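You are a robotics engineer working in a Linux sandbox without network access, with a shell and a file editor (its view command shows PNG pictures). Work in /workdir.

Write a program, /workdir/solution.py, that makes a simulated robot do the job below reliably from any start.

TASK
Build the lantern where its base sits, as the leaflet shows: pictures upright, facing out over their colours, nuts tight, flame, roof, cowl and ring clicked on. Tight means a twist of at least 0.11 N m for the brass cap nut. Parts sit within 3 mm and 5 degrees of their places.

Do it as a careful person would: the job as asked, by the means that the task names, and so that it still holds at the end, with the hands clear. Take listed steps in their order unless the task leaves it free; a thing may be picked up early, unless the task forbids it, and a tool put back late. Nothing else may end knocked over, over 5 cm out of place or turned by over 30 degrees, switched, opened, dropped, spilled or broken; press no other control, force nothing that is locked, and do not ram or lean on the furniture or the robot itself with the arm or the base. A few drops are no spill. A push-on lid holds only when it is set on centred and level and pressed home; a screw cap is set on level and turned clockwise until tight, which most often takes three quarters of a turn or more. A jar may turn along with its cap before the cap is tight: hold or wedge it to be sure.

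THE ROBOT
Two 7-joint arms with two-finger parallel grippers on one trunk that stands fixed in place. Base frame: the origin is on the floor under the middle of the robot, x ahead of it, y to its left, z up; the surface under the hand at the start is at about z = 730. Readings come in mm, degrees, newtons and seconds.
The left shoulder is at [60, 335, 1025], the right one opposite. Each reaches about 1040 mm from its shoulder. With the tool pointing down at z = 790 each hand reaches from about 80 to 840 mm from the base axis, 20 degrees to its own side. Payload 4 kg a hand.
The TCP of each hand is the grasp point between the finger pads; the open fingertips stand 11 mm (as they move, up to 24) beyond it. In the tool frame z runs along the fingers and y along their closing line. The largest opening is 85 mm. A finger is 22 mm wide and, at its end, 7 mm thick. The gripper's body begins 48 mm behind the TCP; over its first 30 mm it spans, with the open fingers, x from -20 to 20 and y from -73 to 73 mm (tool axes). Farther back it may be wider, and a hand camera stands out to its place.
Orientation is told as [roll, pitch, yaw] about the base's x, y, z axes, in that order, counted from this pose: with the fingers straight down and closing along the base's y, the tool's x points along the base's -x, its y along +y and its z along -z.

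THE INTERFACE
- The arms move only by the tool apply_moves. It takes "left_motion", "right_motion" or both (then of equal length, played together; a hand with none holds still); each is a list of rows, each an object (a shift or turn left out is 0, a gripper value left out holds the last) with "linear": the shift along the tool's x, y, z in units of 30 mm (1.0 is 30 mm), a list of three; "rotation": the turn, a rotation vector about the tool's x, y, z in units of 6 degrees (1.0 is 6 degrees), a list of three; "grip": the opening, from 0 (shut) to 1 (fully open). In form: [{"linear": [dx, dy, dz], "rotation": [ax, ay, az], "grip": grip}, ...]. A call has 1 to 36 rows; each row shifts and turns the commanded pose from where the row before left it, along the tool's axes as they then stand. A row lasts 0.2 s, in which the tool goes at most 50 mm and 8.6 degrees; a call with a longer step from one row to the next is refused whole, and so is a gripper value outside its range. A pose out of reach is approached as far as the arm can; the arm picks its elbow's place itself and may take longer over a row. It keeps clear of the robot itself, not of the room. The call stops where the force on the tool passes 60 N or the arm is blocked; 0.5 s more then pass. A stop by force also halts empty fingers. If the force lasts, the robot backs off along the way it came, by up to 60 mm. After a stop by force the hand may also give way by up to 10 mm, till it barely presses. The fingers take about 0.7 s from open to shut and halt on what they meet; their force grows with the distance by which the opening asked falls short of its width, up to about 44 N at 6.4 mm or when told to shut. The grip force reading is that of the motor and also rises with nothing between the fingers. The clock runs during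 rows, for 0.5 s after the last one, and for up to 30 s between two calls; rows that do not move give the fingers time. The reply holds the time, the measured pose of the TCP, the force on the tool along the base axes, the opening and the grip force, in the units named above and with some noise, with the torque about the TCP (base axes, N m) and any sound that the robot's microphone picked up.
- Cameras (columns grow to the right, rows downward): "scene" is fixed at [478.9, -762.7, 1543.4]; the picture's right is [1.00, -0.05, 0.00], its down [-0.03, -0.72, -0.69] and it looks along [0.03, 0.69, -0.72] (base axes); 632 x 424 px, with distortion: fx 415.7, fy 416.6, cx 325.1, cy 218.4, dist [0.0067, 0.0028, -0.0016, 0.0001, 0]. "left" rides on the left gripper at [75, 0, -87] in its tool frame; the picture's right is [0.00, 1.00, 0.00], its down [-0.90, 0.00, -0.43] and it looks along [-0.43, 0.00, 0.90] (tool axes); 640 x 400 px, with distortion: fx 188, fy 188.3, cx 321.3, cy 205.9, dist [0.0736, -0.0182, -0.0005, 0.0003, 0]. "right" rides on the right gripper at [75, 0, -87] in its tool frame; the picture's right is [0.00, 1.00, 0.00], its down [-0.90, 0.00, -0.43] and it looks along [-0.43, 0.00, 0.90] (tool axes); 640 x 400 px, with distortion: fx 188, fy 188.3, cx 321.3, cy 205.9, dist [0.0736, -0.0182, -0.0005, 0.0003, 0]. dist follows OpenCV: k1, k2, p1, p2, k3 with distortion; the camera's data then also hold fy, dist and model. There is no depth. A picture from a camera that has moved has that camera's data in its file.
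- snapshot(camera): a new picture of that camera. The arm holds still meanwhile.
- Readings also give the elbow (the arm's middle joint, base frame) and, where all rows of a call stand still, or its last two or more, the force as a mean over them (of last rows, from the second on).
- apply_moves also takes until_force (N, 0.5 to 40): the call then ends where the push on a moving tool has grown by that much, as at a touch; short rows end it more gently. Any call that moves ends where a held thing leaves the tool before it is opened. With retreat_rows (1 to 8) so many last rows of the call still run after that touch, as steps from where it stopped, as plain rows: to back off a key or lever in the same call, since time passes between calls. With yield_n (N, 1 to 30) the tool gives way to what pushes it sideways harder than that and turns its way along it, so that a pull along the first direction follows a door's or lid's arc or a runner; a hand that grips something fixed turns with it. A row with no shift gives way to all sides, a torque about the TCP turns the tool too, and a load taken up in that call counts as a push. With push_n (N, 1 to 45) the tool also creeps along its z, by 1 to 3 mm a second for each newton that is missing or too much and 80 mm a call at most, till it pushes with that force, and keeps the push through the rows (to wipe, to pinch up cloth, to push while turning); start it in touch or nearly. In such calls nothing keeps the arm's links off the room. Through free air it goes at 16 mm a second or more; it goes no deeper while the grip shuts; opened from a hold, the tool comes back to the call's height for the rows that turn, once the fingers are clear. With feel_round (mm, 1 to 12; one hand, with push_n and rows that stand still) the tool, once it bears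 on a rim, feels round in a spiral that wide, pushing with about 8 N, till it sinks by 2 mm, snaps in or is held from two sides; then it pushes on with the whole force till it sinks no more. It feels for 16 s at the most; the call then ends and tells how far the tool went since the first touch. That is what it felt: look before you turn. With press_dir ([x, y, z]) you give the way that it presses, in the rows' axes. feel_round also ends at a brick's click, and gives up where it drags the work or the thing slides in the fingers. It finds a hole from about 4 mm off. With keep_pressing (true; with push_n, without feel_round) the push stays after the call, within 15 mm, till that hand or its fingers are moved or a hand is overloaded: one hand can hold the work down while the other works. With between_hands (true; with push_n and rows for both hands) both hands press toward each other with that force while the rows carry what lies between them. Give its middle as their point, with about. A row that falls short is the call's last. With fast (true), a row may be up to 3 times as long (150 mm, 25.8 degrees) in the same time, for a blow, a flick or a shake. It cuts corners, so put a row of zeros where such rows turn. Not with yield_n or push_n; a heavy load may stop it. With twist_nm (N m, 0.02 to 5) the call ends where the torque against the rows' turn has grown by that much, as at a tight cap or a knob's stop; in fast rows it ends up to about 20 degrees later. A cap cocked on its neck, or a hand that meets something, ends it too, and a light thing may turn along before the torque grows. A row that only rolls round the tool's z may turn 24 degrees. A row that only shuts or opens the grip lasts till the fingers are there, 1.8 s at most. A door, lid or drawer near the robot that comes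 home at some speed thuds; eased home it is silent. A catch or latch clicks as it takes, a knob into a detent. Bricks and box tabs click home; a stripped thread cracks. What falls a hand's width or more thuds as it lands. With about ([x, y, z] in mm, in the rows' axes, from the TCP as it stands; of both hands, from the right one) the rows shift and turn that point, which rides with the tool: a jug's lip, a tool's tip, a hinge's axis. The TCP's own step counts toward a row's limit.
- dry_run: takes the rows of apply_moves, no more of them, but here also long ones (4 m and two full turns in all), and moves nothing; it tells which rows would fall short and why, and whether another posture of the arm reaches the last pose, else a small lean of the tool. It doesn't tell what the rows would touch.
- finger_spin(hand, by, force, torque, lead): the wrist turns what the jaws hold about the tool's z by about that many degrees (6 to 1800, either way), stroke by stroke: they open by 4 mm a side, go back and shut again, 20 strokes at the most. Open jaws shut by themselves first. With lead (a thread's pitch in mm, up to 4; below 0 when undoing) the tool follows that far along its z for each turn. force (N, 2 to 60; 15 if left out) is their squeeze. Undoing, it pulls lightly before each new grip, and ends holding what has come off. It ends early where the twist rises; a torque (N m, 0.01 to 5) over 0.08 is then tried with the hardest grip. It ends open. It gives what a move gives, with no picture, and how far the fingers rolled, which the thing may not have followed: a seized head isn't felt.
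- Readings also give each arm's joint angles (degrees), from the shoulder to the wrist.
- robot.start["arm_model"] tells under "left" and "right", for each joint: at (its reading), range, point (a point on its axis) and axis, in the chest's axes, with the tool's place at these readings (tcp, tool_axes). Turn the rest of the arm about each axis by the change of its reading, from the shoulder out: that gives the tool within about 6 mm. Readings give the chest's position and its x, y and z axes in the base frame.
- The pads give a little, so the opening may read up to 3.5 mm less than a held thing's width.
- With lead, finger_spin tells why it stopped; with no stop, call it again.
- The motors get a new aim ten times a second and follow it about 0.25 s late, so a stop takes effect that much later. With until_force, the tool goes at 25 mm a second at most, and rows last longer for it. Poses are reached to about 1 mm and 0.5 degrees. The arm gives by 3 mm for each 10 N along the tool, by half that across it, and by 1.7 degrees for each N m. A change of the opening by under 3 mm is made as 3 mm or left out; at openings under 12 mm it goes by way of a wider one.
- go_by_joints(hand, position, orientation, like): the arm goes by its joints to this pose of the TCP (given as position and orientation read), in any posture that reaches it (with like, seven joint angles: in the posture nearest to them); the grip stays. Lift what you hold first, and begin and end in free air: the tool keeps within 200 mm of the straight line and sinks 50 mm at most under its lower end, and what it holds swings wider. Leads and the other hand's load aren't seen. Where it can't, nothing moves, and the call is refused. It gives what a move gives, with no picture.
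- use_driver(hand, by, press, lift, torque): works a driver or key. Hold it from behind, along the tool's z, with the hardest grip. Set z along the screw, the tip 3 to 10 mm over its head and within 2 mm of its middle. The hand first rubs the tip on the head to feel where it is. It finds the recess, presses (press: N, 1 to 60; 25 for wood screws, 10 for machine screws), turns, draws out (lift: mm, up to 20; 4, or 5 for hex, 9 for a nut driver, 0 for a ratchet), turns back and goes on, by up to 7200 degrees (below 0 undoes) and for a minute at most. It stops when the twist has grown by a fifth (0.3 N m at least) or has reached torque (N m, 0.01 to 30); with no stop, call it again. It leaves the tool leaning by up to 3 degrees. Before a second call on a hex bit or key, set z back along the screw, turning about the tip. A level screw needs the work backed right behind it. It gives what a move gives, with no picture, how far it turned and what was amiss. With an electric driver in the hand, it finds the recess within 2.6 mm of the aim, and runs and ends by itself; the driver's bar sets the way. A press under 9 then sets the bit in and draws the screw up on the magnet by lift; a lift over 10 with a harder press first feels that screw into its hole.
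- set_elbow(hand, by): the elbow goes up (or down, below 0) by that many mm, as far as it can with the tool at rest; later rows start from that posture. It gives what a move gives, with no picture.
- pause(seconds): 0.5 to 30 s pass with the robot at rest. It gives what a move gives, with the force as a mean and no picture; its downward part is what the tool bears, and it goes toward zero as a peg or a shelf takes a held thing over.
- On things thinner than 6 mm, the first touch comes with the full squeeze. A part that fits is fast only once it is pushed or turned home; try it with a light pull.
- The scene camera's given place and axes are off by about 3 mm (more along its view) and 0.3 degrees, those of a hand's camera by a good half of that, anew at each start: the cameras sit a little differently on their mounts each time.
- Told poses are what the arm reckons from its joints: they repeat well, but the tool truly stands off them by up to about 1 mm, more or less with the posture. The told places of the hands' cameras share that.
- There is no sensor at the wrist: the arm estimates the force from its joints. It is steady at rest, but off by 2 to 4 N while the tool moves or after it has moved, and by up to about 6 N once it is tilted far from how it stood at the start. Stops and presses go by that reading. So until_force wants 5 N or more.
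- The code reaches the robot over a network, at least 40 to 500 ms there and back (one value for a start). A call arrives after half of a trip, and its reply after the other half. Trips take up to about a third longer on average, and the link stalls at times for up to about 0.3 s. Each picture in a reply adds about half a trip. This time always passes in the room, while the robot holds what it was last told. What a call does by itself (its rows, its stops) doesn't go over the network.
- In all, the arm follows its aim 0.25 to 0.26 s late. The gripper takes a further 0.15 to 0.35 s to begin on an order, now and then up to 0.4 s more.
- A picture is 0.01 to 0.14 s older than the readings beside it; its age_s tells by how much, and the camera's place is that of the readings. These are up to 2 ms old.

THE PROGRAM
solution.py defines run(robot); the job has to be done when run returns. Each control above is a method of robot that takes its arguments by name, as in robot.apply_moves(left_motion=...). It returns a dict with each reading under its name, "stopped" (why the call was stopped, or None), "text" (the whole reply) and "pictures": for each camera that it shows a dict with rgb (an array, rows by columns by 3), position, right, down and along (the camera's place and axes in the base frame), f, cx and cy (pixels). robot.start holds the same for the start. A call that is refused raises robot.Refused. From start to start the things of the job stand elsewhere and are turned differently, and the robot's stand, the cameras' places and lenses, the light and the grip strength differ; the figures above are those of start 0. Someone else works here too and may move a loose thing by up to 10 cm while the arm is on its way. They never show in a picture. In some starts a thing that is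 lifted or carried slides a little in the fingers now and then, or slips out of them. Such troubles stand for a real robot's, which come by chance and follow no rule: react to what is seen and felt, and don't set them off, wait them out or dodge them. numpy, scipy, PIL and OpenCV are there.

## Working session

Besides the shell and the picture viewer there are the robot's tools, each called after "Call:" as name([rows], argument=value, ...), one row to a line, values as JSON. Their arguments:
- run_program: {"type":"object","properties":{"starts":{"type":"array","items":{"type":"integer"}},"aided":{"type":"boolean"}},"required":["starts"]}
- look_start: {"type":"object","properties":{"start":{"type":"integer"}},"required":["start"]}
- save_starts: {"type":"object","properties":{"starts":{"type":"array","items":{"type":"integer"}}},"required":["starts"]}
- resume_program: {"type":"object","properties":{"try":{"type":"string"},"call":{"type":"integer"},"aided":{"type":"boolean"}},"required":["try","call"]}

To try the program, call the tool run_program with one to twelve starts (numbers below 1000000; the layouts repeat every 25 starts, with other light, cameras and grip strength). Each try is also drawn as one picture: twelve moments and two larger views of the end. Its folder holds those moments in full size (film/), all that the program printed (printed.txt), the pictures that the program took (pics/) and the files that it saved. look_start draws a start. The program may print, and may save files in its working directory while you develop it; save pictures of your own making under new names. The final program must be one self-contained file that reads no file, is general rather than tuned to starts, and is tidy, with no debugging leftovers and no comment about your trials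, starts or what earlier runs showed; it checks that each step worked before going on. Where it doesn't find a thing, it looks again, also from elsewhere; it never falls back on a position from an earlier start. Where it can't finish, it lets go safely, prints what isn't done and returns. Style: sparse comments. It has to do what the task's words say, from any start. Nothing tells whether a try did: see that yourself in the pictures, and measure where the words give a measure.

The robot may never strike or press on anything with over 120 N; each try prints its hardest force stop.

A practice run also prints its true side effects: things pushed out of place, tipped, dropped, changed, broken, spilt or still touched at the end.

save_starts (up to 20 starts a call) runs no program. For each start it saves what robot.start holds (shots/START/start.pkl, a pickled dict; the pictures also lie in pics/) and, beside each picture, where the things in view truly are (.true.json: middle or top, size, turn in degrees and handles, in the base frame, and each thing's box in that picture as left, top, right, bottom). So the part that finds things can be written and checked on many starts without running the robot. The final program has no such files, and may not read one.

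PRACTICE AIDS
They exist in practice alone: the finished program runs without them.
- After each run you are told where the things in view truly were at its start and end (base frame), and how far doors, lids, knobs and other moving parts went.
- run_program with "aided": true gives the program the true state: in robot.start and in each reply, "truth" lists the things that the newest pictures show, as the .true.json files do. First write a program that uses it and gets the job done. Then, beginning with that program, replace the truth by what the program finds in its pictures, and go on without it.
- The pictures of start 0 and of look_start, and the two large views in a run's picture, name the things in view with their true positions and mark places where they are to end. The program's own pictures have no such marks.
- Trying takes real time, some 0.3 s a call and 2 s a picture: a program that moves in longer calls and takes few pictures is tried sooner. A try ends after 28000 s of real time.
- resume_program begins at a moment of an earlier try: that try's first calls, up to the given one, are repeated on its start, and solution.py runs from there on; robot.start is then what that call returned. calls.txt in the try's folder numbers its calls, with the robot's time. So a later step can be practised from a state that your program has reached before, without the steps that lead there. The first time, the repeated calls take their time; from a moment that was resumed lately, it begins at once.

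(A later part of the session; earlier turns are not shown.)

Call:
run_program(starts=[1002,1003,1005,1006,1008,1011,1013,1014,1016,1018,1021,1023])

```text
start 1002: the program ran to its end; ended at 2616 s after 978 calls; force stops 0; side effects: none; picture: runs/033_start1002/film.png
truly, at the start (base frame, mm): candle cup middle [454.0, -247.0, 749.0], turned 164.0 degrees; candle body middle [518.0, -341.0, 759.0], turned 114.0 degrees; battery middle [739.0, -405.0, 755.0], turned -80.0 degrees; grooved post middle [760.0, 360.0, 802.0], turned -90.0 degrees; grooved post middle [760.0, 300.0, 802.0], turned -90.0 degrees; grooved post middle [760.0, 240.0, 802.0], turned -90.0 degrees; grooved post middle [760.0, 180.0, 802.0], turned -90.0 degrees; leaf panel middle [665.0, 330.0, 797.0], turned -90.0 degrees; sun panel middle [560.0, 215.0, 797.0], turned -90.0 degrees; wave panel middle [560.0, 330.0, 797.0], turned -90.0 degrees; flower panel middle [665.0, 215.0, 797.0], turned -90.0 degrees; top frame middle [715.0, -260.0, 755.0], turned -90.0 degrees; flame top middle [526.0, -205.0, 758.0], turned 55.0 degrees; brass cap nut middle [486.0, -2.0, 749.0], turned 40.0 degrees; brass cap nut middle [474.0, 55.0, 749.0], turned 44.0 degrees; brass cap nut middle [523.0, 232.0, 749.0], turned -148.0 degrees
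truly, at the end (base frame, mm): grooved post middle [604.0, -29.0, 814.0], turned 180.0 degrees; flower panel middle [661.0, 80.0, 817.0], turned 179.0 degrees; top frame middle [660.0, 26.0, 881.0], turned -90.0 degrees; brass cap nut middle [716.0, 80.0, 895.0], turned 123.0 degrees; brass cap nut middle [605.0, -29.0, 895.0], turned 132.0 degrees; brass cap nut middle [715.0, -30.0, 895.0], turned -126.0 degrees; lantern roof middle [660.0, 26.0, 913.0], turned -168.0 degrees; chimney cowl middle [660.0, 26.0, 953.0], turned -27.0 degrees; carrying ring middle [660.0, 26.0, 986.0], turned 90.0 degrees; box of coloured card middle [495.0, -780.0, 769.0], turned 180.0 degrees; stapler arm middle [248.0, -800.0, 798.0], turned to -0.0 degrees (shut 0.0, open 9.0); stapler middle [250.0, -800.0, 773.0], turned -172.0 degrees
truly, parts that move: stapler arm turns from 0 (shut) to 9 (open) degrees: -0 at the start, -0 to -0 on the way, -0 at the end
The lantern is built.

start 1003: the program ran to its end; ended at 2614 s after 1035 calls; force stops 0; side effects: none; picture: runs/033_start1003/film.png
truly, at the start (base frame, mm): candle cup middle [605.0, -240.0, 750.0], turned 180.0 degrees; candle body middle [503.0, -466.0, 750.0], turned 126.0 degrees; battery middle [543.0, -430.0, 743.0], turned 180.0 degrees; grooved post middle [760.0, 310.0, 802.0], turned -90.0 degrees; grooved post middle [760.0, 250.0, 802.0], turned -90.0 degrees; grooved post middle [760.0, 190.0, 802.0], turned -90.0 degrees; grooved post middle [760.0, 130.0, 802.0], turned -90.0 degrees; leaf panel middle [665.0, 280.0, 797.0], turned -90.0 degrees; sun panel middle [560.0, 165.0, 797.0], turned -90.0 degrees; wave panel middle [560.0, 280.0, 797.0], turned -90.0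 degrees; flower panel middle [665.0, 165.0, 797.0], turned -90.0 degrees; top frame middle [715.0, -310.0, 755.0], turned -90.0 degrees; flame top middle [516.0, -285.0, 758.0], turned -21.0 degrees; brass cap nut middle [473.0, -14.0, 749.0], turned 143.0 degrees; brass cap nut middle [554.0, -214.0, 749.0], turned -138.0 degrees; brass cap nut middle [772.0, -61.0, 749.0], turned -12.0 degrees
truly, at the end (base frame, mm): grooved post middle [605.0, 31.0, 814.0], turned -90.0 degrees; grooved post middle [605.0, -79.0, 814.0], turned -180.0 degrees; grooved post middle [715.0, 31.0, 814.0], turned -89.0 degrees; sun panel middle [661.0, -78.0, 817.0], turned 0.0 degrees; flower panel middle [660.0, 31.0, 817.0], turned 180.0 degrees; top frame middle [662.0, -24.0, 881.0], turned -90.0 degrees; brass cap nut middle [606.0, -79.0, 895.0], turned -128.0 degrees; brass cap nut middle [716.0, -79.0, 895.0], turned -90.0 degrees; brass cap nut middle [716.0, 31.0, 895.0], turned 170.0 degrees; brass cap nut middle [606.0, 31.0, 895.0], turned 97.0 degrees; lantern roof middle [662.0, -24.0, 913.0], turned -168.0 degrees; chimney cowl middle [662.0, -24.0, 953.0], turned -93.0 degrees; carrying ring middle [662.0, -24.0, 986.0], turned 89.0 degrees; box of coloured card middle [495.0, -830.0, 769.0], turned 180.0 degrees; stapler arm middle [248.0, -850.0, 798.0], turned to -0.0 degrees (shut 0.0, open 9.0)
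truly, parts that move: stapler arm turns from 0 (shut) to 9 (open) degrees: -0 at the start, -0 to -0 on the way, -0 at the end
The lantern is built.

start 1005: the program ran to its end; ended at 2502 s after 1071 calls; force stops 0; side effects: none; picture: runs/033_start1005/film.png
truly, at the start (base frame, mm): candle cup middle [627.0, -89.0, 750.0], turned -179.0 degrees; candle body middle [606.0, -411.0, 750.0], turned -41.0 degrees; battery middle [583.0, -332.0, 764.0], turned 110.0 degrees; grooved post middle [760.0, 360.0, 802.0], turned -90.0 degrees; grooved post middle [760.0, 300.0, 802.0], turned -90.0 degrees; grooved post middle [760.0, 240.0, 802.0], turned -90.0 degrees; grooved post middle [760.0, 180.0, 802.0], turned -90.0 degrees; leaf panel middle [665.0, 330.0, 797.0], turned -90.0 degrees; sun panel middle [560.0, 215.0, 797.0], turned -90.0 degrees; wave panel middle [560.0, 330.0, 797.0], turned -90.0 degrees; flower panel middle [665.0, 215.0, 797.0], turned -90.0 degrees; top frame middle [715.0, -260.0, 755.0], turned -90.0 degrees; flame top middle [475.0, -324.0, 758.0], turned -50.0 degrees; brass cap nut middle [468.0, 180.0, 749.0], turned -35.0 degrees; brass cap nut middle [516.0, 149.0, 749.0], turned 77.0 degrees; brass cap nut middle [483.0, 330.0, 749.0], turned 25.0 degrees
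truly, at the end (base frame, mm): grooved post middle [606.0, -29.0, 814.0], turned 180.0 degrees; grooved post middle [716.0, -30.0, 814.0], turned -90.0 degrees; sun panel middle [662.0, -30.0, 817.0], turned 0.0 degrees; top frame middle [660.0, 25.0, 881.0], turned -90.0 degrees; brass cap nut middle [605.0, -30.0, 895.0], turned 76.0 degrees; brass cap nut middle [716.0, 80.0, 895.0], turned 154.0 degrees; brass cap nut middle [715.0, -30.0, 895.0], turned -166.0 degrees; brass cap nut middle [606.0, 80.0, 895.0], turned 98.0 degrees; lantern roof middle [660.0, 25.0, 913.0], turned -169.0 degrees; chimney cowl middle [660.0, 25.0, 953.0], turned 32.0 degrees; carrying ring middle [660.0, 25.0, 986.0], turned -90.0 degrees; box of coloured card middle [495.0, -780.0, 769.0], turned 180.0 degrees; stapler arm middle [248.0, -800.0, 798.0], turned to -0.0 degrees (shut 0.0, open 9.0); stapler middle [250.0, -800.0, 773.0], turned -172.0 degrees
truly, parts that move: stapler arm turns from 0 (shut) to 9 (open) degrees: -0 at the start, -0 to -0 on the way, -0 at the end
Trouble: the fingers missed the flame top.
The lantern is built.

start 1006: the program ran to its end; ended at 2550 s after 990 calls; force stops 0; side effects: none; picture: runs/033_start1006/film.png
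truly, at the start (base frame, mm): candle cup middle [536.0, -287.0, 750.0], turned -10.0 degrees; candle body middle [641.0, -451.0, 750.0], turned -42.0 degrees; battery middle [516.0, -373.0, 764.0], turned 42.0 degrees; grooved post middle [760.0, 310.0, 802.0], turned -90.0 degrees; grooved post middle [760.0, 250.0, 802.0], turned -90.0 degrees; grooved post middle [760.0, 190.0, 802.0], turned -90.0 degrees; grooved post middle [760.0, 130.0, 802.0], turned -90.0 degrees; leaf panel middle [665.0, 280.0, 797.0], turned -90.0 degrees; sun panel middle [560.0, 165.0, 797.0], turned -90.0 degrees; wave panel middle [560.0, 280.0, 797.0], turned -90.0 degrees; flower panel middle [665.0, 165.0, 797.0], turned -90.0 degrees; top frame middle [715.0, -310.0, 755.0], turned -90.0 degrees; flame top middle [451.0, -247.0, 749.0], turned -3.0 degrees; brass cap nut middle [517.0, 359.0, 740.0], turned -114.0 degrees; brass cap nut middle [651.0, 78.0, 749.0], turned -166.0 degrees; brass cap nut middle [486.0, 210.0, 749.0], turned -82.0 degrees
truly, at the end (base frame, mm): grooved post middle [605.0, 31.0, 814.0], turned -90.0 degrees; grooved post middle [605.0, -79.0, 814.0], turned 180.0 degrees; grooved post middle [716.0, 31.0, 814.0], turned -90.0 degrees; leaf panel middle [606.0, -23.0, 817.0], turned -90.0 degrees; sun panel middle [661.0, -79.0, 817.0], turned 0.0 degrees; flower panel middle [661.0, 30.0, 817.0], turned 180.0 degrees; top frame middle [660.0, -24.0, 881.0], turned -90.0 degrees; brass cap nut middle [605.0, 31.0, 895.0], turned -52.0 degrees; brass cap nut middle [715.0, 30.0, 895.0], turned -48.0 degrees; brass cap nut middle [605.0, -79.0, 895.0], turned 54.0 degrees; brass cap nut middle [715.0, -80.0, 895.0], turned 102.0 degrees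; lantern roof middle [660.0, -24.0, 913.0], turned -170.0 degrees; chimney cowl middle [660.0, -24.0, 953.0], turned -99.0 degrees; carrying ring middle [660.0, -24.0, 986.0], turned -90.0 degrees; box of coloured card middle [495.0, -830.0, 769.0], turned 180.0 degrees; stapler arm middle [248.0, -850.0, 798.0], turned to -0.0 degrees (shut 0.0, open 9.0)
truly, parts that move: stapler arm turns from 0 (shut) to 9 (open) degrees: -0 at the start, -0 to -0 on the way, -0 at the end
The lantern is built.

start 1008: the program ran to its end; ended at 2601 s after 1051 calls; force stops 0; side effects: none; picture: runs/033_start1008/film.png
truly, at the start (base frame, mm): candle cup middle [606.0, -280.0, 750.0], turned -90.0 degrees; candle body middle [630.0, -477.0, 749.0], turned -173.0 degrees; battery middle [687.0, -564.0, 755.0], turned 125.0 degrees; grooved post middle [760.0, 260.0, 802.0], turned -90.0 degrees; grooved post middle [760.0, 200.0, 802.0], turned -90.0 degrees; grooved post middle [760.0, 140.0, 802.0], turned -90.0 degrees; grooved post middle [760.0, 80.0, 802.0], turned -90.0 degrees; leaf panel middle [665.0, 230.0, 797.0], turned -90.0 degrees; sun panel middle [560.0, 115.0, 797.0], turned -90.0 degrees; wave panel middle [560.0, 230.0, 797.0], turned -90.0 degrees; flower panel middle [665.0, 115.0, 797.0], turned -90.0 degrees; top frame middle [715.0, -360.0, 755.0], turned -90.0 degrees; flame top middle [577.0, -340.0, 758.0], turned 56.0 degrees; brass cap nut middle [448.0, -118.0, 743.0], turned -69.0 degrees; brass cap nut middle [480.0, -15.0, 749.0], turned -85.0 degrees; brass cap nut middle [491.0, 114.0, 749.0], turned 114.0 degrees
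truly, at the end (base frame, mm): grooved post middle [604.0, -19.0, 814.0], turned -89.0 degrees; grooved post middle [606.0, -130.0, 814.0], turned -180.0 degrees; grooved post middle [715.0, -18.0, 814.0], turned -89.0 degrees; leaf panel middle [605.0, -74.0, 817.0], turned -89.0 degrees; sun panel middle [662.0, -129.0, 817.0], turned 1.0 degrees; flower panel middle [660.0, -19.0, 817.0], turned -180.0 degrees; top frame middle [660.0, -74.0, 881.0], turned -90.0 degrees; brass cap nut middle [605.0, -20.0, 895.0], turned -50.0 degrees; brass cap nut middle [715.0, -19.0, 895.0], turned 40.0 degrees; brass cap nut middle [716.0, -129.0, 895.0], turned 171.0 degrees; brass cap nut middle [606.0, -130.0, 895.0], turned -1.0 degrees; lantern roof middle [660.0, -74.0, 913.0], turned -168.0 degrees; chimney cowl middle [660.0, -74.0, 953.0], turned -153.0 degrees; carrying ring middle [660.0, -74.0, 986.0], turned 90.0 degrees; box of coloured card middle [495.0, -880.0, 769.0], turned -180.0 degrees
Trouble: the leaf panel slipped out.
The lantern is built.

start 1011: the program ran to its end; ended at 2650 s after 1151 calls; force stops 0; side effects: none; picture: runs/033_start1011/film.png
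truly, at the start (base frame, mm): candle cup middle [572.0, -246.0, 750.0], turned 179.0 degrees; candle body middle [600.0, -488.0, 750.0], turned -179.0 degrees; battery middle [589.0, -356.0, 764.0], turned -36.0 degrees; grooved post middle [760.0, 310.0, 802.0], turned -90.0 degrees; grooved post middle [760.0, 250.0, 802.0], turned -90.0 degrees; grooved post middle [760.0, 190.0, 802.0], turned -90.0 degrees; grooved post middle [760.0, 130.0, 802.0], turned -90.0 degrees; leaf panel middle [665.0, 280.0, 797.0], turned -90.0 degrees; sun panel middle [560.0, 165.0, 797.0], turned -90.0 degrees; wave panel middle [560.0, 280.0, 797.0], turned -90.0 degrees; flower panel middle [665.0, 165.0, 797.0], turned -90.0 degrees; top frame middle [715.0, -310.0, 755.0], turned -90.0 degrees; flame top middle [606.0, -147.0, 758.0], turned 155.0 degrees; brass cap nut middle [472.0, -221.0, 749.0], turned -54.0 degrees; brass cap nut middle [740.0, 91.0, 749.0], turned -150.0 degrees; brass cap nut middle [479.0, 172.0, 749.0], turned 25.0 degrees
truly, at the end (base frame, mm): grooved post middle [605.0, 30.0, 814.0], turned -90.0 degrees; grooved post middle [605.0, -79.0, 814.0], turned -180.0 degrees; grooved post middle [715.0, 30.0, 814.0], turned -90.0 degrees; leaf panel middle [605.0, -24.0, 817.0], turned -90.0 degrees; sun panel middle [661.0, -79.0, 817.0], turned 0.0 degrees; flower panel middle [660.0, 31.0, 817.0], turned 180.0 degrees; top frame middle [661.0, -25.0, 881.0], turned -90.0 degrees; brass cap nut middle [605.0, -80.0, 895.0], turned 47.0 degrees; brass cap nut middle [606.0, 30.0, 895.0], turned -91.0 degrees; brass cap nut middle [715.0, -80.0, 895.0], turned -173.0 degrees; brass cap nut middle [716.0, 30.0, 895.0], turned -37.0 degrees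; lantern roof middle [661.0, -25.0, 913.0], turned -167.0 degrees; chimney cowl middle [661.0, -25.0, 953.0], turned 79.0 degrees; carrying ring middle [661.0, -25.0, 986.0], turned -90.0 degrees; box of coloured card middle [495.0, -830.0, 769.0], turned 180.0 degrees; stapler arm middle [248.0, -850.0, 798.0], turned to -0.0 degrees (shut 0.0, open 9.0)
truly, parts that move: stapler arm turns from 0 (shut) to 9 (open) degrees: -0 at the start, -0 to -0 on the way, -0 at the end
Trouble: the candle cup slipped out.
The lantern is built.

start 1013: the program ran to its end; ended at 2709 s after 1002 calls; force stops 0; side effects: none; picture: runs/033_start1013/film.png
truly, at the start (base frame, mm): candle cup middle [554.0, -237.0, 750.0], turned -124.0 degrees; candle body middle [510.0, -460.0, 750.0], turned -25.0 degrees; battery middle [661.0, -432.0, 755.0], turned 117.0 degrees; grooved post middle [760.0, 310.0, 802.0], turned -90.0 degrees; grooved post middle [760.0, 250.0, 802.0], turned -90.0 degrees; grooved post middle [760.0, 190.0, 802.0], turned -90.0 degrees; grooved post middle [760.0, 130.0, 802.0], turned -90.0 degrees; leaf panel middle [665.0, 280.0, 797.0], turned -90.0 degrees; sun panel middle [560.0, 165.0, 797.0], turned -90.0 degrees; wave panel middle [560.0, 280.0, 797.0], turned -90.0 degrees; flower panel middle [665.0, 165.0, 797.0], turned -90.0 degrees; top frame middle [715.0, -310.0, 755.0], turned -90.0 degrees; flame top middle [468.0, -258.0, 758.0], turned 19.0 degrees; brass cap nut middle [442.0, 29.0, 740.0], turned 105.0 degrees; brass cap nut middle [509.0, -157.0, 749.0], turned -156.0 degrees; brass cap nut middle [701.0, 98.0, 749.0], turned -154.0 degrees
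truly, at the end (base frame, mm): grooved post middle [605.0, 31.0, 814.0], turned -90.0 degrees; grooved post middle [605.0, -79.0, 814.0], turned 179.0 degrees; grooved post middle [715.0, 31.0, 814.0], turned -90.0 degrees; leaf panel middle [605.0, -23.0, 817.0], turned -90.0 degrees; sun panel middle [661.0, -79.0, 817.0], turned -1.0 degrees; flower panel middle [661.0, 30.0, 817.0], turned 179.0 degrees; top frame middle [661.0, -23.0, 881.0], turned -90.0 degrees; brass cap nut middle [605.0, -79.0, 895.0], turned -174.0 degrees; brass cap nut middle [716.0, 30.0, 895.0], turned -115.0 degrees; brass cap nut middle [606.0, 31.0, 895.0], turned -79.0 degrees; brass cap nut middle [715.0, -80.0, 895.0], turned 126.0 degrees; lantern roof middle [661.0, -23.0, 913.0], turned -168.0 degrees; chimney cowl middle [661.0, -23.0, 953.0], turned -28.0 degrees; carrying ring middle [661.0, -23.0, 986.0], turned 90.0 degrees; box of coloured card middle [495.0, -830.0, 769.0], turned 180.0 degrees; stapler arm middle [248.0, -850.0, 798.0], turned to -0.0 degrees (shut 0.0, open 9.0)
truly, parts that move: stapler arm turns from 0 (shut) to 9 (open) degrees: -0 at the start, -0 to -0 on the way, -0 at the end
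The lantern is built.

start 1014: the program ran to its end; ended at 3036 s after 1170 calls; force stops 0; side effects: none; picture: runs/033_start1014/film.png
truly, at the start (base frame, mm): candle cup middle [504.0, 80.0, 750.0], turned -152.0 degrees; candle body middle [591.0, -452.0, 750.0], turned 39.0 degrees; battery middle [686.0, -437.0, 755.0], turned 154.0 degrees; grooved post middle [760.0, 310.0, 802.0], turned -90.0 degrees; grooved post middle [760.0, 250.0, 802.0], turned -90.0 degrees; grooved post middle [760.0, 190.0, 802.0], turned -90.0 degrees; grooved post middle [760.0, 130.0, 802.0], turned -90.0 degrees; leaf panel middle [665.0, 280.0, 797.0], turned -90.0 degrees; sun panel middle [560.0, 165.0, 797.0], turned -90.0 degrees; wave panel middle [560.0, 280.0, 797.0], turned -90.0 degrees; flower panel middle [665.0, 165.0, 797.0], turned -90.0 degrees; top frame middle [715.0, -310.0, 755.0], turned -90.0 degrees; flame top middle [484.0, -286.0, 758.0], turned 83.0 degrees; brass cap nut middle [717.0, 123.0, 749.0], turned -66.0 degrees; brass cap nut middle [511.0, 235.0, 749.0], turned 70.0 degrees; brass cap nut middle [465.0, 147.0, 749.0], turned 37.0 degrees
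truly, at the end (base frame, mm): grooved post middle [606.0, 31.0, 814.0], turned -90.0 degrees; grooved post middle [606.0, -80.0, 814.0], turned 179.0 degrees; grooved post middle [716.0, 31.0, 814.0], turned -90.0 degrees; grooved post middle [716.0, -79.0, 814.0], turned -90.0 degrees; leaf panel middle [606.0, -23.0, 817.0], turned -90.0 degrees; sun panel middle [661.0, -80.0, 817.0], turned 1.0 degrees; flower panel middle [662.0, 31.0, 817.0], turned -180.0 degrees; top frame middle [661.0, -25.0, 881.0], turned -90.0 degrees; brass cap nut middle [716.0, 31.0, 895.0], turned 55.0 degrees; brass cap nut middle [606.0, 31.0, 895.0], turned 144.0 degrees; brass cap nut middle [716.0, -79.0, 895.0], turned 105.0 degrees; brass cap nut middle [606.0, -79.0, 895.0], turned 25.0 degrees; lantern roof middle [661.0, -25.0, 913.0], turned -170.0 degrees; chimney cowl middle [661.0, -25.0, 953.0], turned 6.0 degrees; carrying ring middle [661.0, -25.0, 986.0], turned 90.0 degrees; box of coloured card middle [495.0, -830.0, 769.0], turned 180.0 degrees
Trouble: the left hand has no clear way.
Trouble: the cap nut slipped out.
Trouble: the cap nut slipped out.
Trouble: the roof slipped out.
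The lantern is built.

start 1016: the program ran to its end; ended at 2605 s after 1004 calls; force stops 0; side effects: none; picture: runs/033_start1016/film.png
truly, at the start (base frame, mm): candle cup middle [507.0, -85.0, 750.0], turned 61.0 degrees; candle body middle [571.0, -319.0, 759.0], turned 5.0 degrees; battery middle [507.0, -371.0, 764.0], turned 17.0 degrees; grooved post middle [760.0, 310.0, 802.0], turned -90.0 degrees; grooved post middle [760.0, 250.0, 802.0], turned -90.0 degrees; grooved post middle [760.0, 190.0, 802.0], turned -90.0 degrees; grooved post middle [760.0, 130.0, 802.0], turned -90.0 degrees; leaf panel middle [665.0, 280.0, 797.0], turned -90.0 degrees; sun panel middle [560.0, 165.0, 797.0], turned -90.0 degrees; wave panel middle [560.0, 280.0, 797.0], turned -90.0 degrees; flower panel middle [665.0, 165.0, 797.0], turned -90.0 degrees; top frame middle [715.0, -310.0, 755.0], turned -90.0 degrees; flame top middle [461.0, -272.0, 758.0], turned 149.0 degrees; brass cap nut middle [538.0, -243.0, 749.0], turned 144.0 degrees; brass cap nut middle [605.0, 107.0, 749.0], turned 118.0 degrees; brass cap nut middle [472.0, 4.0, 749.0], turned 148.0 degrees
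truly, at the end (base frame, mm): grooved post middle [605.0, 31.0, 814.0], turned -90.0 degrees; grooved post middle [605.0, -79.0, 814.0], turned 180.0 degrees; grooved post middle [715.0, 30.0, 814.0], turned -90.0 degrees; leaf panel middle [604.0, -24.0, 817.0], turned -90.0 degrees; sun panel middle [659.0, -79.0, 817.0], turned -1.0 degrees; flower panel middle [659.0, 31.0, 817.0], turned 179.0 degrees; top frame middle [661.0, -24.0, 881.0], turned -90.0 degrees; brass cap nut middle [715.0, -79.0, 895.0], turned -167.0 degrees; brass cap nut middle [605.0, -79.0, 895.0], turned -160.0 degrees; brass cap nut middle [715.0, 31.0, 895.0], turned -62.0 degrees; brass cap nut middle [605.0, 31.0, 895.0], turned 33.0 degrees; lantern roof middle [661.0, -24.0, 913.0], turned -167.0 degrees; chimney cowl middle [661.0, -24.0, 953.0], turned -36.0 degrees; carrying ring middle [661.0, -24.0, 986.0], turned 90.0 degrees; box of coloured card middle [495.0, -830.0, 769.0], turned -180.0 degrees; stapler arm middle [249.0, -850.0, 798.0], turned to -0.0 degrees (shut 0.0, open 9.0)
truly, parts that move: stapler arm turns from 0 (shut) to 9 (open) degrees: -0 at the start, -0 to -0 on the way, -0 at the end
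The lantern is built.

start 1018: the program ran to its end; ended at 2591 s after 1027 calls; force stops 0; side effects: none; picture: runs/033_start1018/film.png
truly, at the start (base frame, mm): candle cup middle [455.0, -245.0, 749.0], turned 81.0 degrees; candle body middle [558.0, -338.0, 759.0], turned -113.0 degrees; battery middle [648.0, -493.0, 755.0], turned 53.0 degrees; grooved post middle [760.0, 310.0, 802.0], turned -90.0 degrees; grooved post middle [760.0, 250.0, 802.0], turned -90.0 degrees; grooved post middle [760.0, 190.0, 802.0], turned -90.0 degrees; grooved post middle [760.0, 130.0, 802.0], turned -90.0 degrees; leaf panel middle [665.0, 280.0, 797.0], turned -90.0 degrees; sun panel middle [560.0, 165.0, 797.0], turned -90.0 degrees; wave panel middle [560.0, 280.0, 797.0], turned -90.0 degrees; flower panel middle [665.0, 165.0, 797.0], turned -90.0 degrees; top frame middle [715.0, -310.0, 755.0], turned -90.0 degrees; flame top middle [540.0, -201.0, 758.0], turned 2.0 degrees; brass cap nut middle [448.0, 84.0, 740.0], turned -81.0 degrees; brass cap nut middle [475.0, 253.0, 749.0], turned 25.0 degrees; brass cap nut middle [481.0, -156.0, 749.0], turned 39.0 degrees
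truly, at the end (base frame, mm): grooved post middle [605.0, 30.0, 814.0], turned -90.0 degrees; grooved post middle [605.0, -80.0, 814.0], turned 179.0 degrees; grooved post middle [715.0, 30.0, 814.0], turned -90.0 degrees; grooved post middle [715.0, -80.0, 814.0], turned -90.0 degrees; leaf panel middle [605.0, -25.0, 817.0], turned -90.0 degrees; sun panel middle [660.0, -80.0, 817.0], turned 0.0 degrees; flower panel middle [660.0, 30.0, 817.0], turned 180.0 degrees; top frame middle [660.0, -24.0, 881.0], turned -90.0 degrees; brass cap nut middle [605.0, 31.0, 895.0], turned 138.0 degrees; brass cap nut middle [605.0, -79.0, 895.0], turned -176.0 degrees; brass cap nut middle [715.0, -79.0, 895.0], turned 65.0 degrees; brass cap nut middle [715.0, 31.0, 895.0], turned 65.0 degrees; lantern roof middle [660.0, -24.0, 913.0], turned -168.0 degrees; chimney cowl middle [660.0, -24.0, 953.0], turned 149.0 degrees; carrying ring middle [660.0, -24.0, 986.0], turned -90.0 degrees; box of coloured card middle [495.0, -830.0, 769.0], turned -180.0 degrees
Trouble: the fingers missed the ring.
The lantern is built.

start 1021: the program ran to its end; ended at 2551 s after 1097 calls; force stops 0; side effects: none; picture: runs/033_start1021/film.png
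truly, at the start (base frame, mm): candle cup middle [605.0, -240.0, 750.0], turned -180.0 degrees; candle body middle [522.0, -304.0, 759.0], turned -160.0 degrees; battery middle [515.0, -440.0, 755.0], turned -165.0 degrees; grooved post middle [760.0, 310.0, 802.0], turned -90.0 degrees; grooved post middle [760.0, 250.0, 802.0], turned -90.0 degrees; grooved post middle [760.0, 190.0, 802.0], turned -90.0 degrees; grooved post middle [760.0, 130.0, 802.0], turned -90.0 degrees; leaf panel middle [665.0, 280.0, 797.0], turned -90.0 degrees; sun panel middle [560.0, 165.0, 797.0], turned -90.0 degrees; wave panel middle [560.0, 280.0, 797.0], turned -90.0 degrees; flower panel middle [665.0, 165.0, 797.0], turned -90.0 degrees; top frame middle [715.0, -310.0, 755.0], turned -90.0 degrees; flame top middle [511.0, -109.0, 758.0], turned 30.0 degrees; brass cap nut middle [797.0, 11.0, 749.0], turned -133.0 degrees; brass cap nut middle [495.0, 16.0, 749.0], turned -35.0 degrees; brass cap nut middle [507.0, 75.0, 749.0], turned -95.0 degrees
truly, at the end (base frame, mm): grooved post middle [605.0, 29.0, 814.0], turned -89.0 degrees; grooved post middle [605.0, -80.0, 814.0], turned 179.0 degrees; grooved post middle [714.0, 31.0, 814.0], turned -89.0 degrees; sun panel middle [660.0, -80.0, 817.0], turned 1.0 degrees; flower panel middle [659.0, 30.0, 817.0], turned -180.0 degrees; top frame middle [661.0, -25.0, 881.0], turned -89.0 degrees; brass cap nut middle [714.0, 31.0, 895.0], turned 86.0 degrees; brass cap nut middle [715.0, -79.0, 895.0], turned 20.0 degrees; brass cap nut middle [604.0, 30.0, 895.0], turned 3.0 degrees; brass cap nut middle [605.0, -80.0, 895.0], turned 180.0 degrees; lantern roof middle [661.0, -25.0, 913.0], turned -169.0 degrees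; chimney cowl middle [661.0, -25.0, 953.0], turned 144.0 degrees; carrying ring middle [661.0, -25.0, 986.0], turned -90.0 degrees; box of coloured card middle [495.0, -830.0, 769.0], turned -180.0 degrees; stapler arm middle [249.0, -850.0, 798.0], turned to -0.0 degrees (shut 0.0, open 9.0)
truly, parts that move: stapler arm turns from 0 (shut) to 9 (open) degrees: -0 at the start, -0 to -0 on the way, -0 at the end
The lantern is built.

start 1023: the program ran to its end; ended at 2688 s after 1143 calls; force stops 0; side effects: none; picture: runs/033_start1023/film.png
truly, at the start (base frame, mm): candle cup middle [469.0, -405.0, 750.0], turned 75.0 degrees; candle body middle [684.0, -551.0, 750.0], turned 70.0 degrees; battery middle [592.0, -462.0, 764.0], turned -20.0 degrees; grooved post middle [760.0, 210.0, 802.0], turned -90.0 degrees; grooved post middle [760.0, 150.0, 802.0], turned -90.0 degrees; grooved post middle [760.0, 90.0, 802.0], turned -90.0 degrees; grooved post middle [760.0, 30.0, 802.0], turned -90.0 degrees; leaf panel middle [665.0, 180.0, 797.0], turned -90.0 degrees; sun panel middle [560.0, 65.0, 797.0], turned -90.0 degrees; wave panel middle [560.0, 180.0, 797.0], turned -90.0 degrees; flower panel middle [665.0, 65.0, 797.0], turned -90.0 degrees; top frame middle [715.0, -410.0, 755.0], turned -90.0 degrees; flame top middle [643.0, -244.0, 758.0], turned -101.0 degrees; brass cap nut middle [555.0, -239.0, 749.0], turned 167.0 degrees; brass cap nut middle [483.0, -307.0, 749.0], turned 86.0 degrees; brass cap nut middle [488.0, -14.0, 749.0], turned -35.0 degrees
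truly, at the end (base frame, mm): grooved post middle [604.0, -71.0, 814.0], turned -180.0 degrees; grooved post middle [605.0, -180.0, 814.0], turned -90.0 degrees; grooved post middle [715.0, -69.0, 814.0], turned -89.0 degrees; grooved post middle [715.0, -180.0, 814.0], turned -91.0 degrees; leaf panel middle [604.0, -125.0, 817.0], turned -90.0 degrees; sun panel middle [659.0, -179.0, 817.0], turned 0.0 degrees; flower panel middle [659.0, -70.0, 817.0], turned -179.0 degrees; top frame middle [659.0, -125.0, 881.0], turned -89.0 degrees; brass cap nut middle [715.0, -180.0, 895.0], turned -96.0 degrees; brass cap nut middle [715.0, -70.0, 895.0], turned -81.0 degrees; brass cap nut middle [605.0, -70.0, 895.0], turned 48.0 degrees; brass cap nut middle [605.0, -180.0, 895.0], turned -77.0 degrees; lantern roof middle [659.0, -125.0, 913.0], turned -171.0 degrees; chimney cowl middle [659.0, -125.0, 953.0], turned 157.0 degrees; carrying ring middle [659.0, -125.0, 986.0], turned -90.0 degrees
Trouble: the wave panel slipped out.
Trouble: the wave panel is not seen in its seat.
Trouble: the fingers missed the ring.
Trouble: the ring slipped out.
The lantern is built.
```

```bash
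cd /workdir && OMP_NUM_THREADS=1 timeout 280 python tools/sides.py 033 && cp /tmp/m.png /tmp/sides033.png; OMP_NUM_THREADS=1 timeout 280 python tools/endviews.py 033 && cp /tmp/m.png /tmp/ends033.png; cmp solution.py runs/033_start1002/solution.py && echo same-as-run; wc -l solution.py
```

```text
same-as-run
2231 solution.py
```

View /tmp/sides033.png

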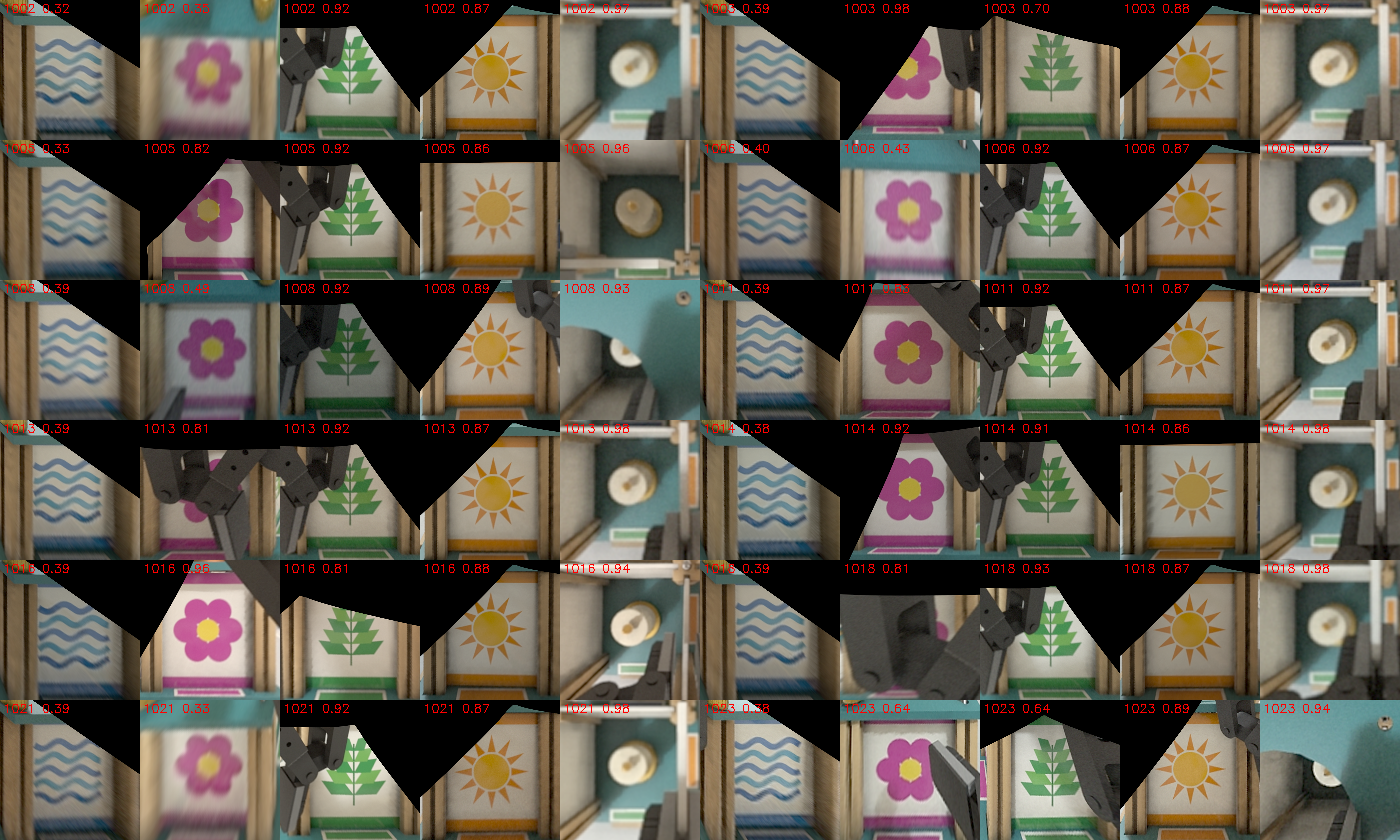

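View /tmp/ends033.png

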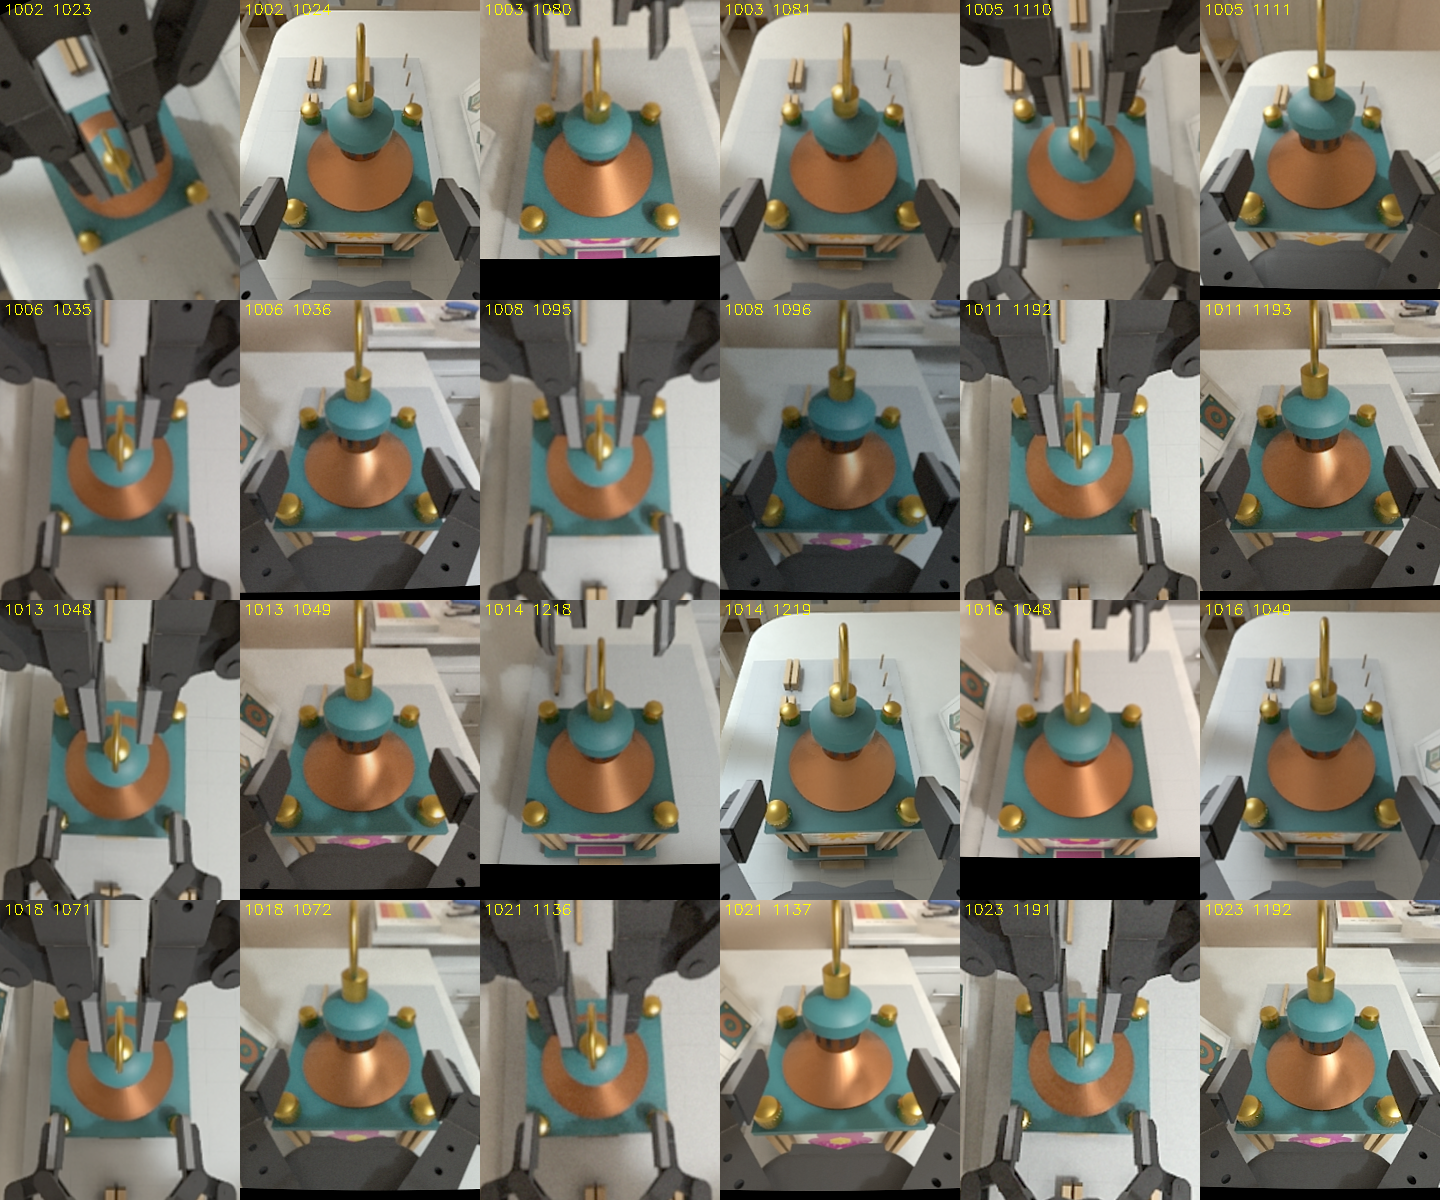

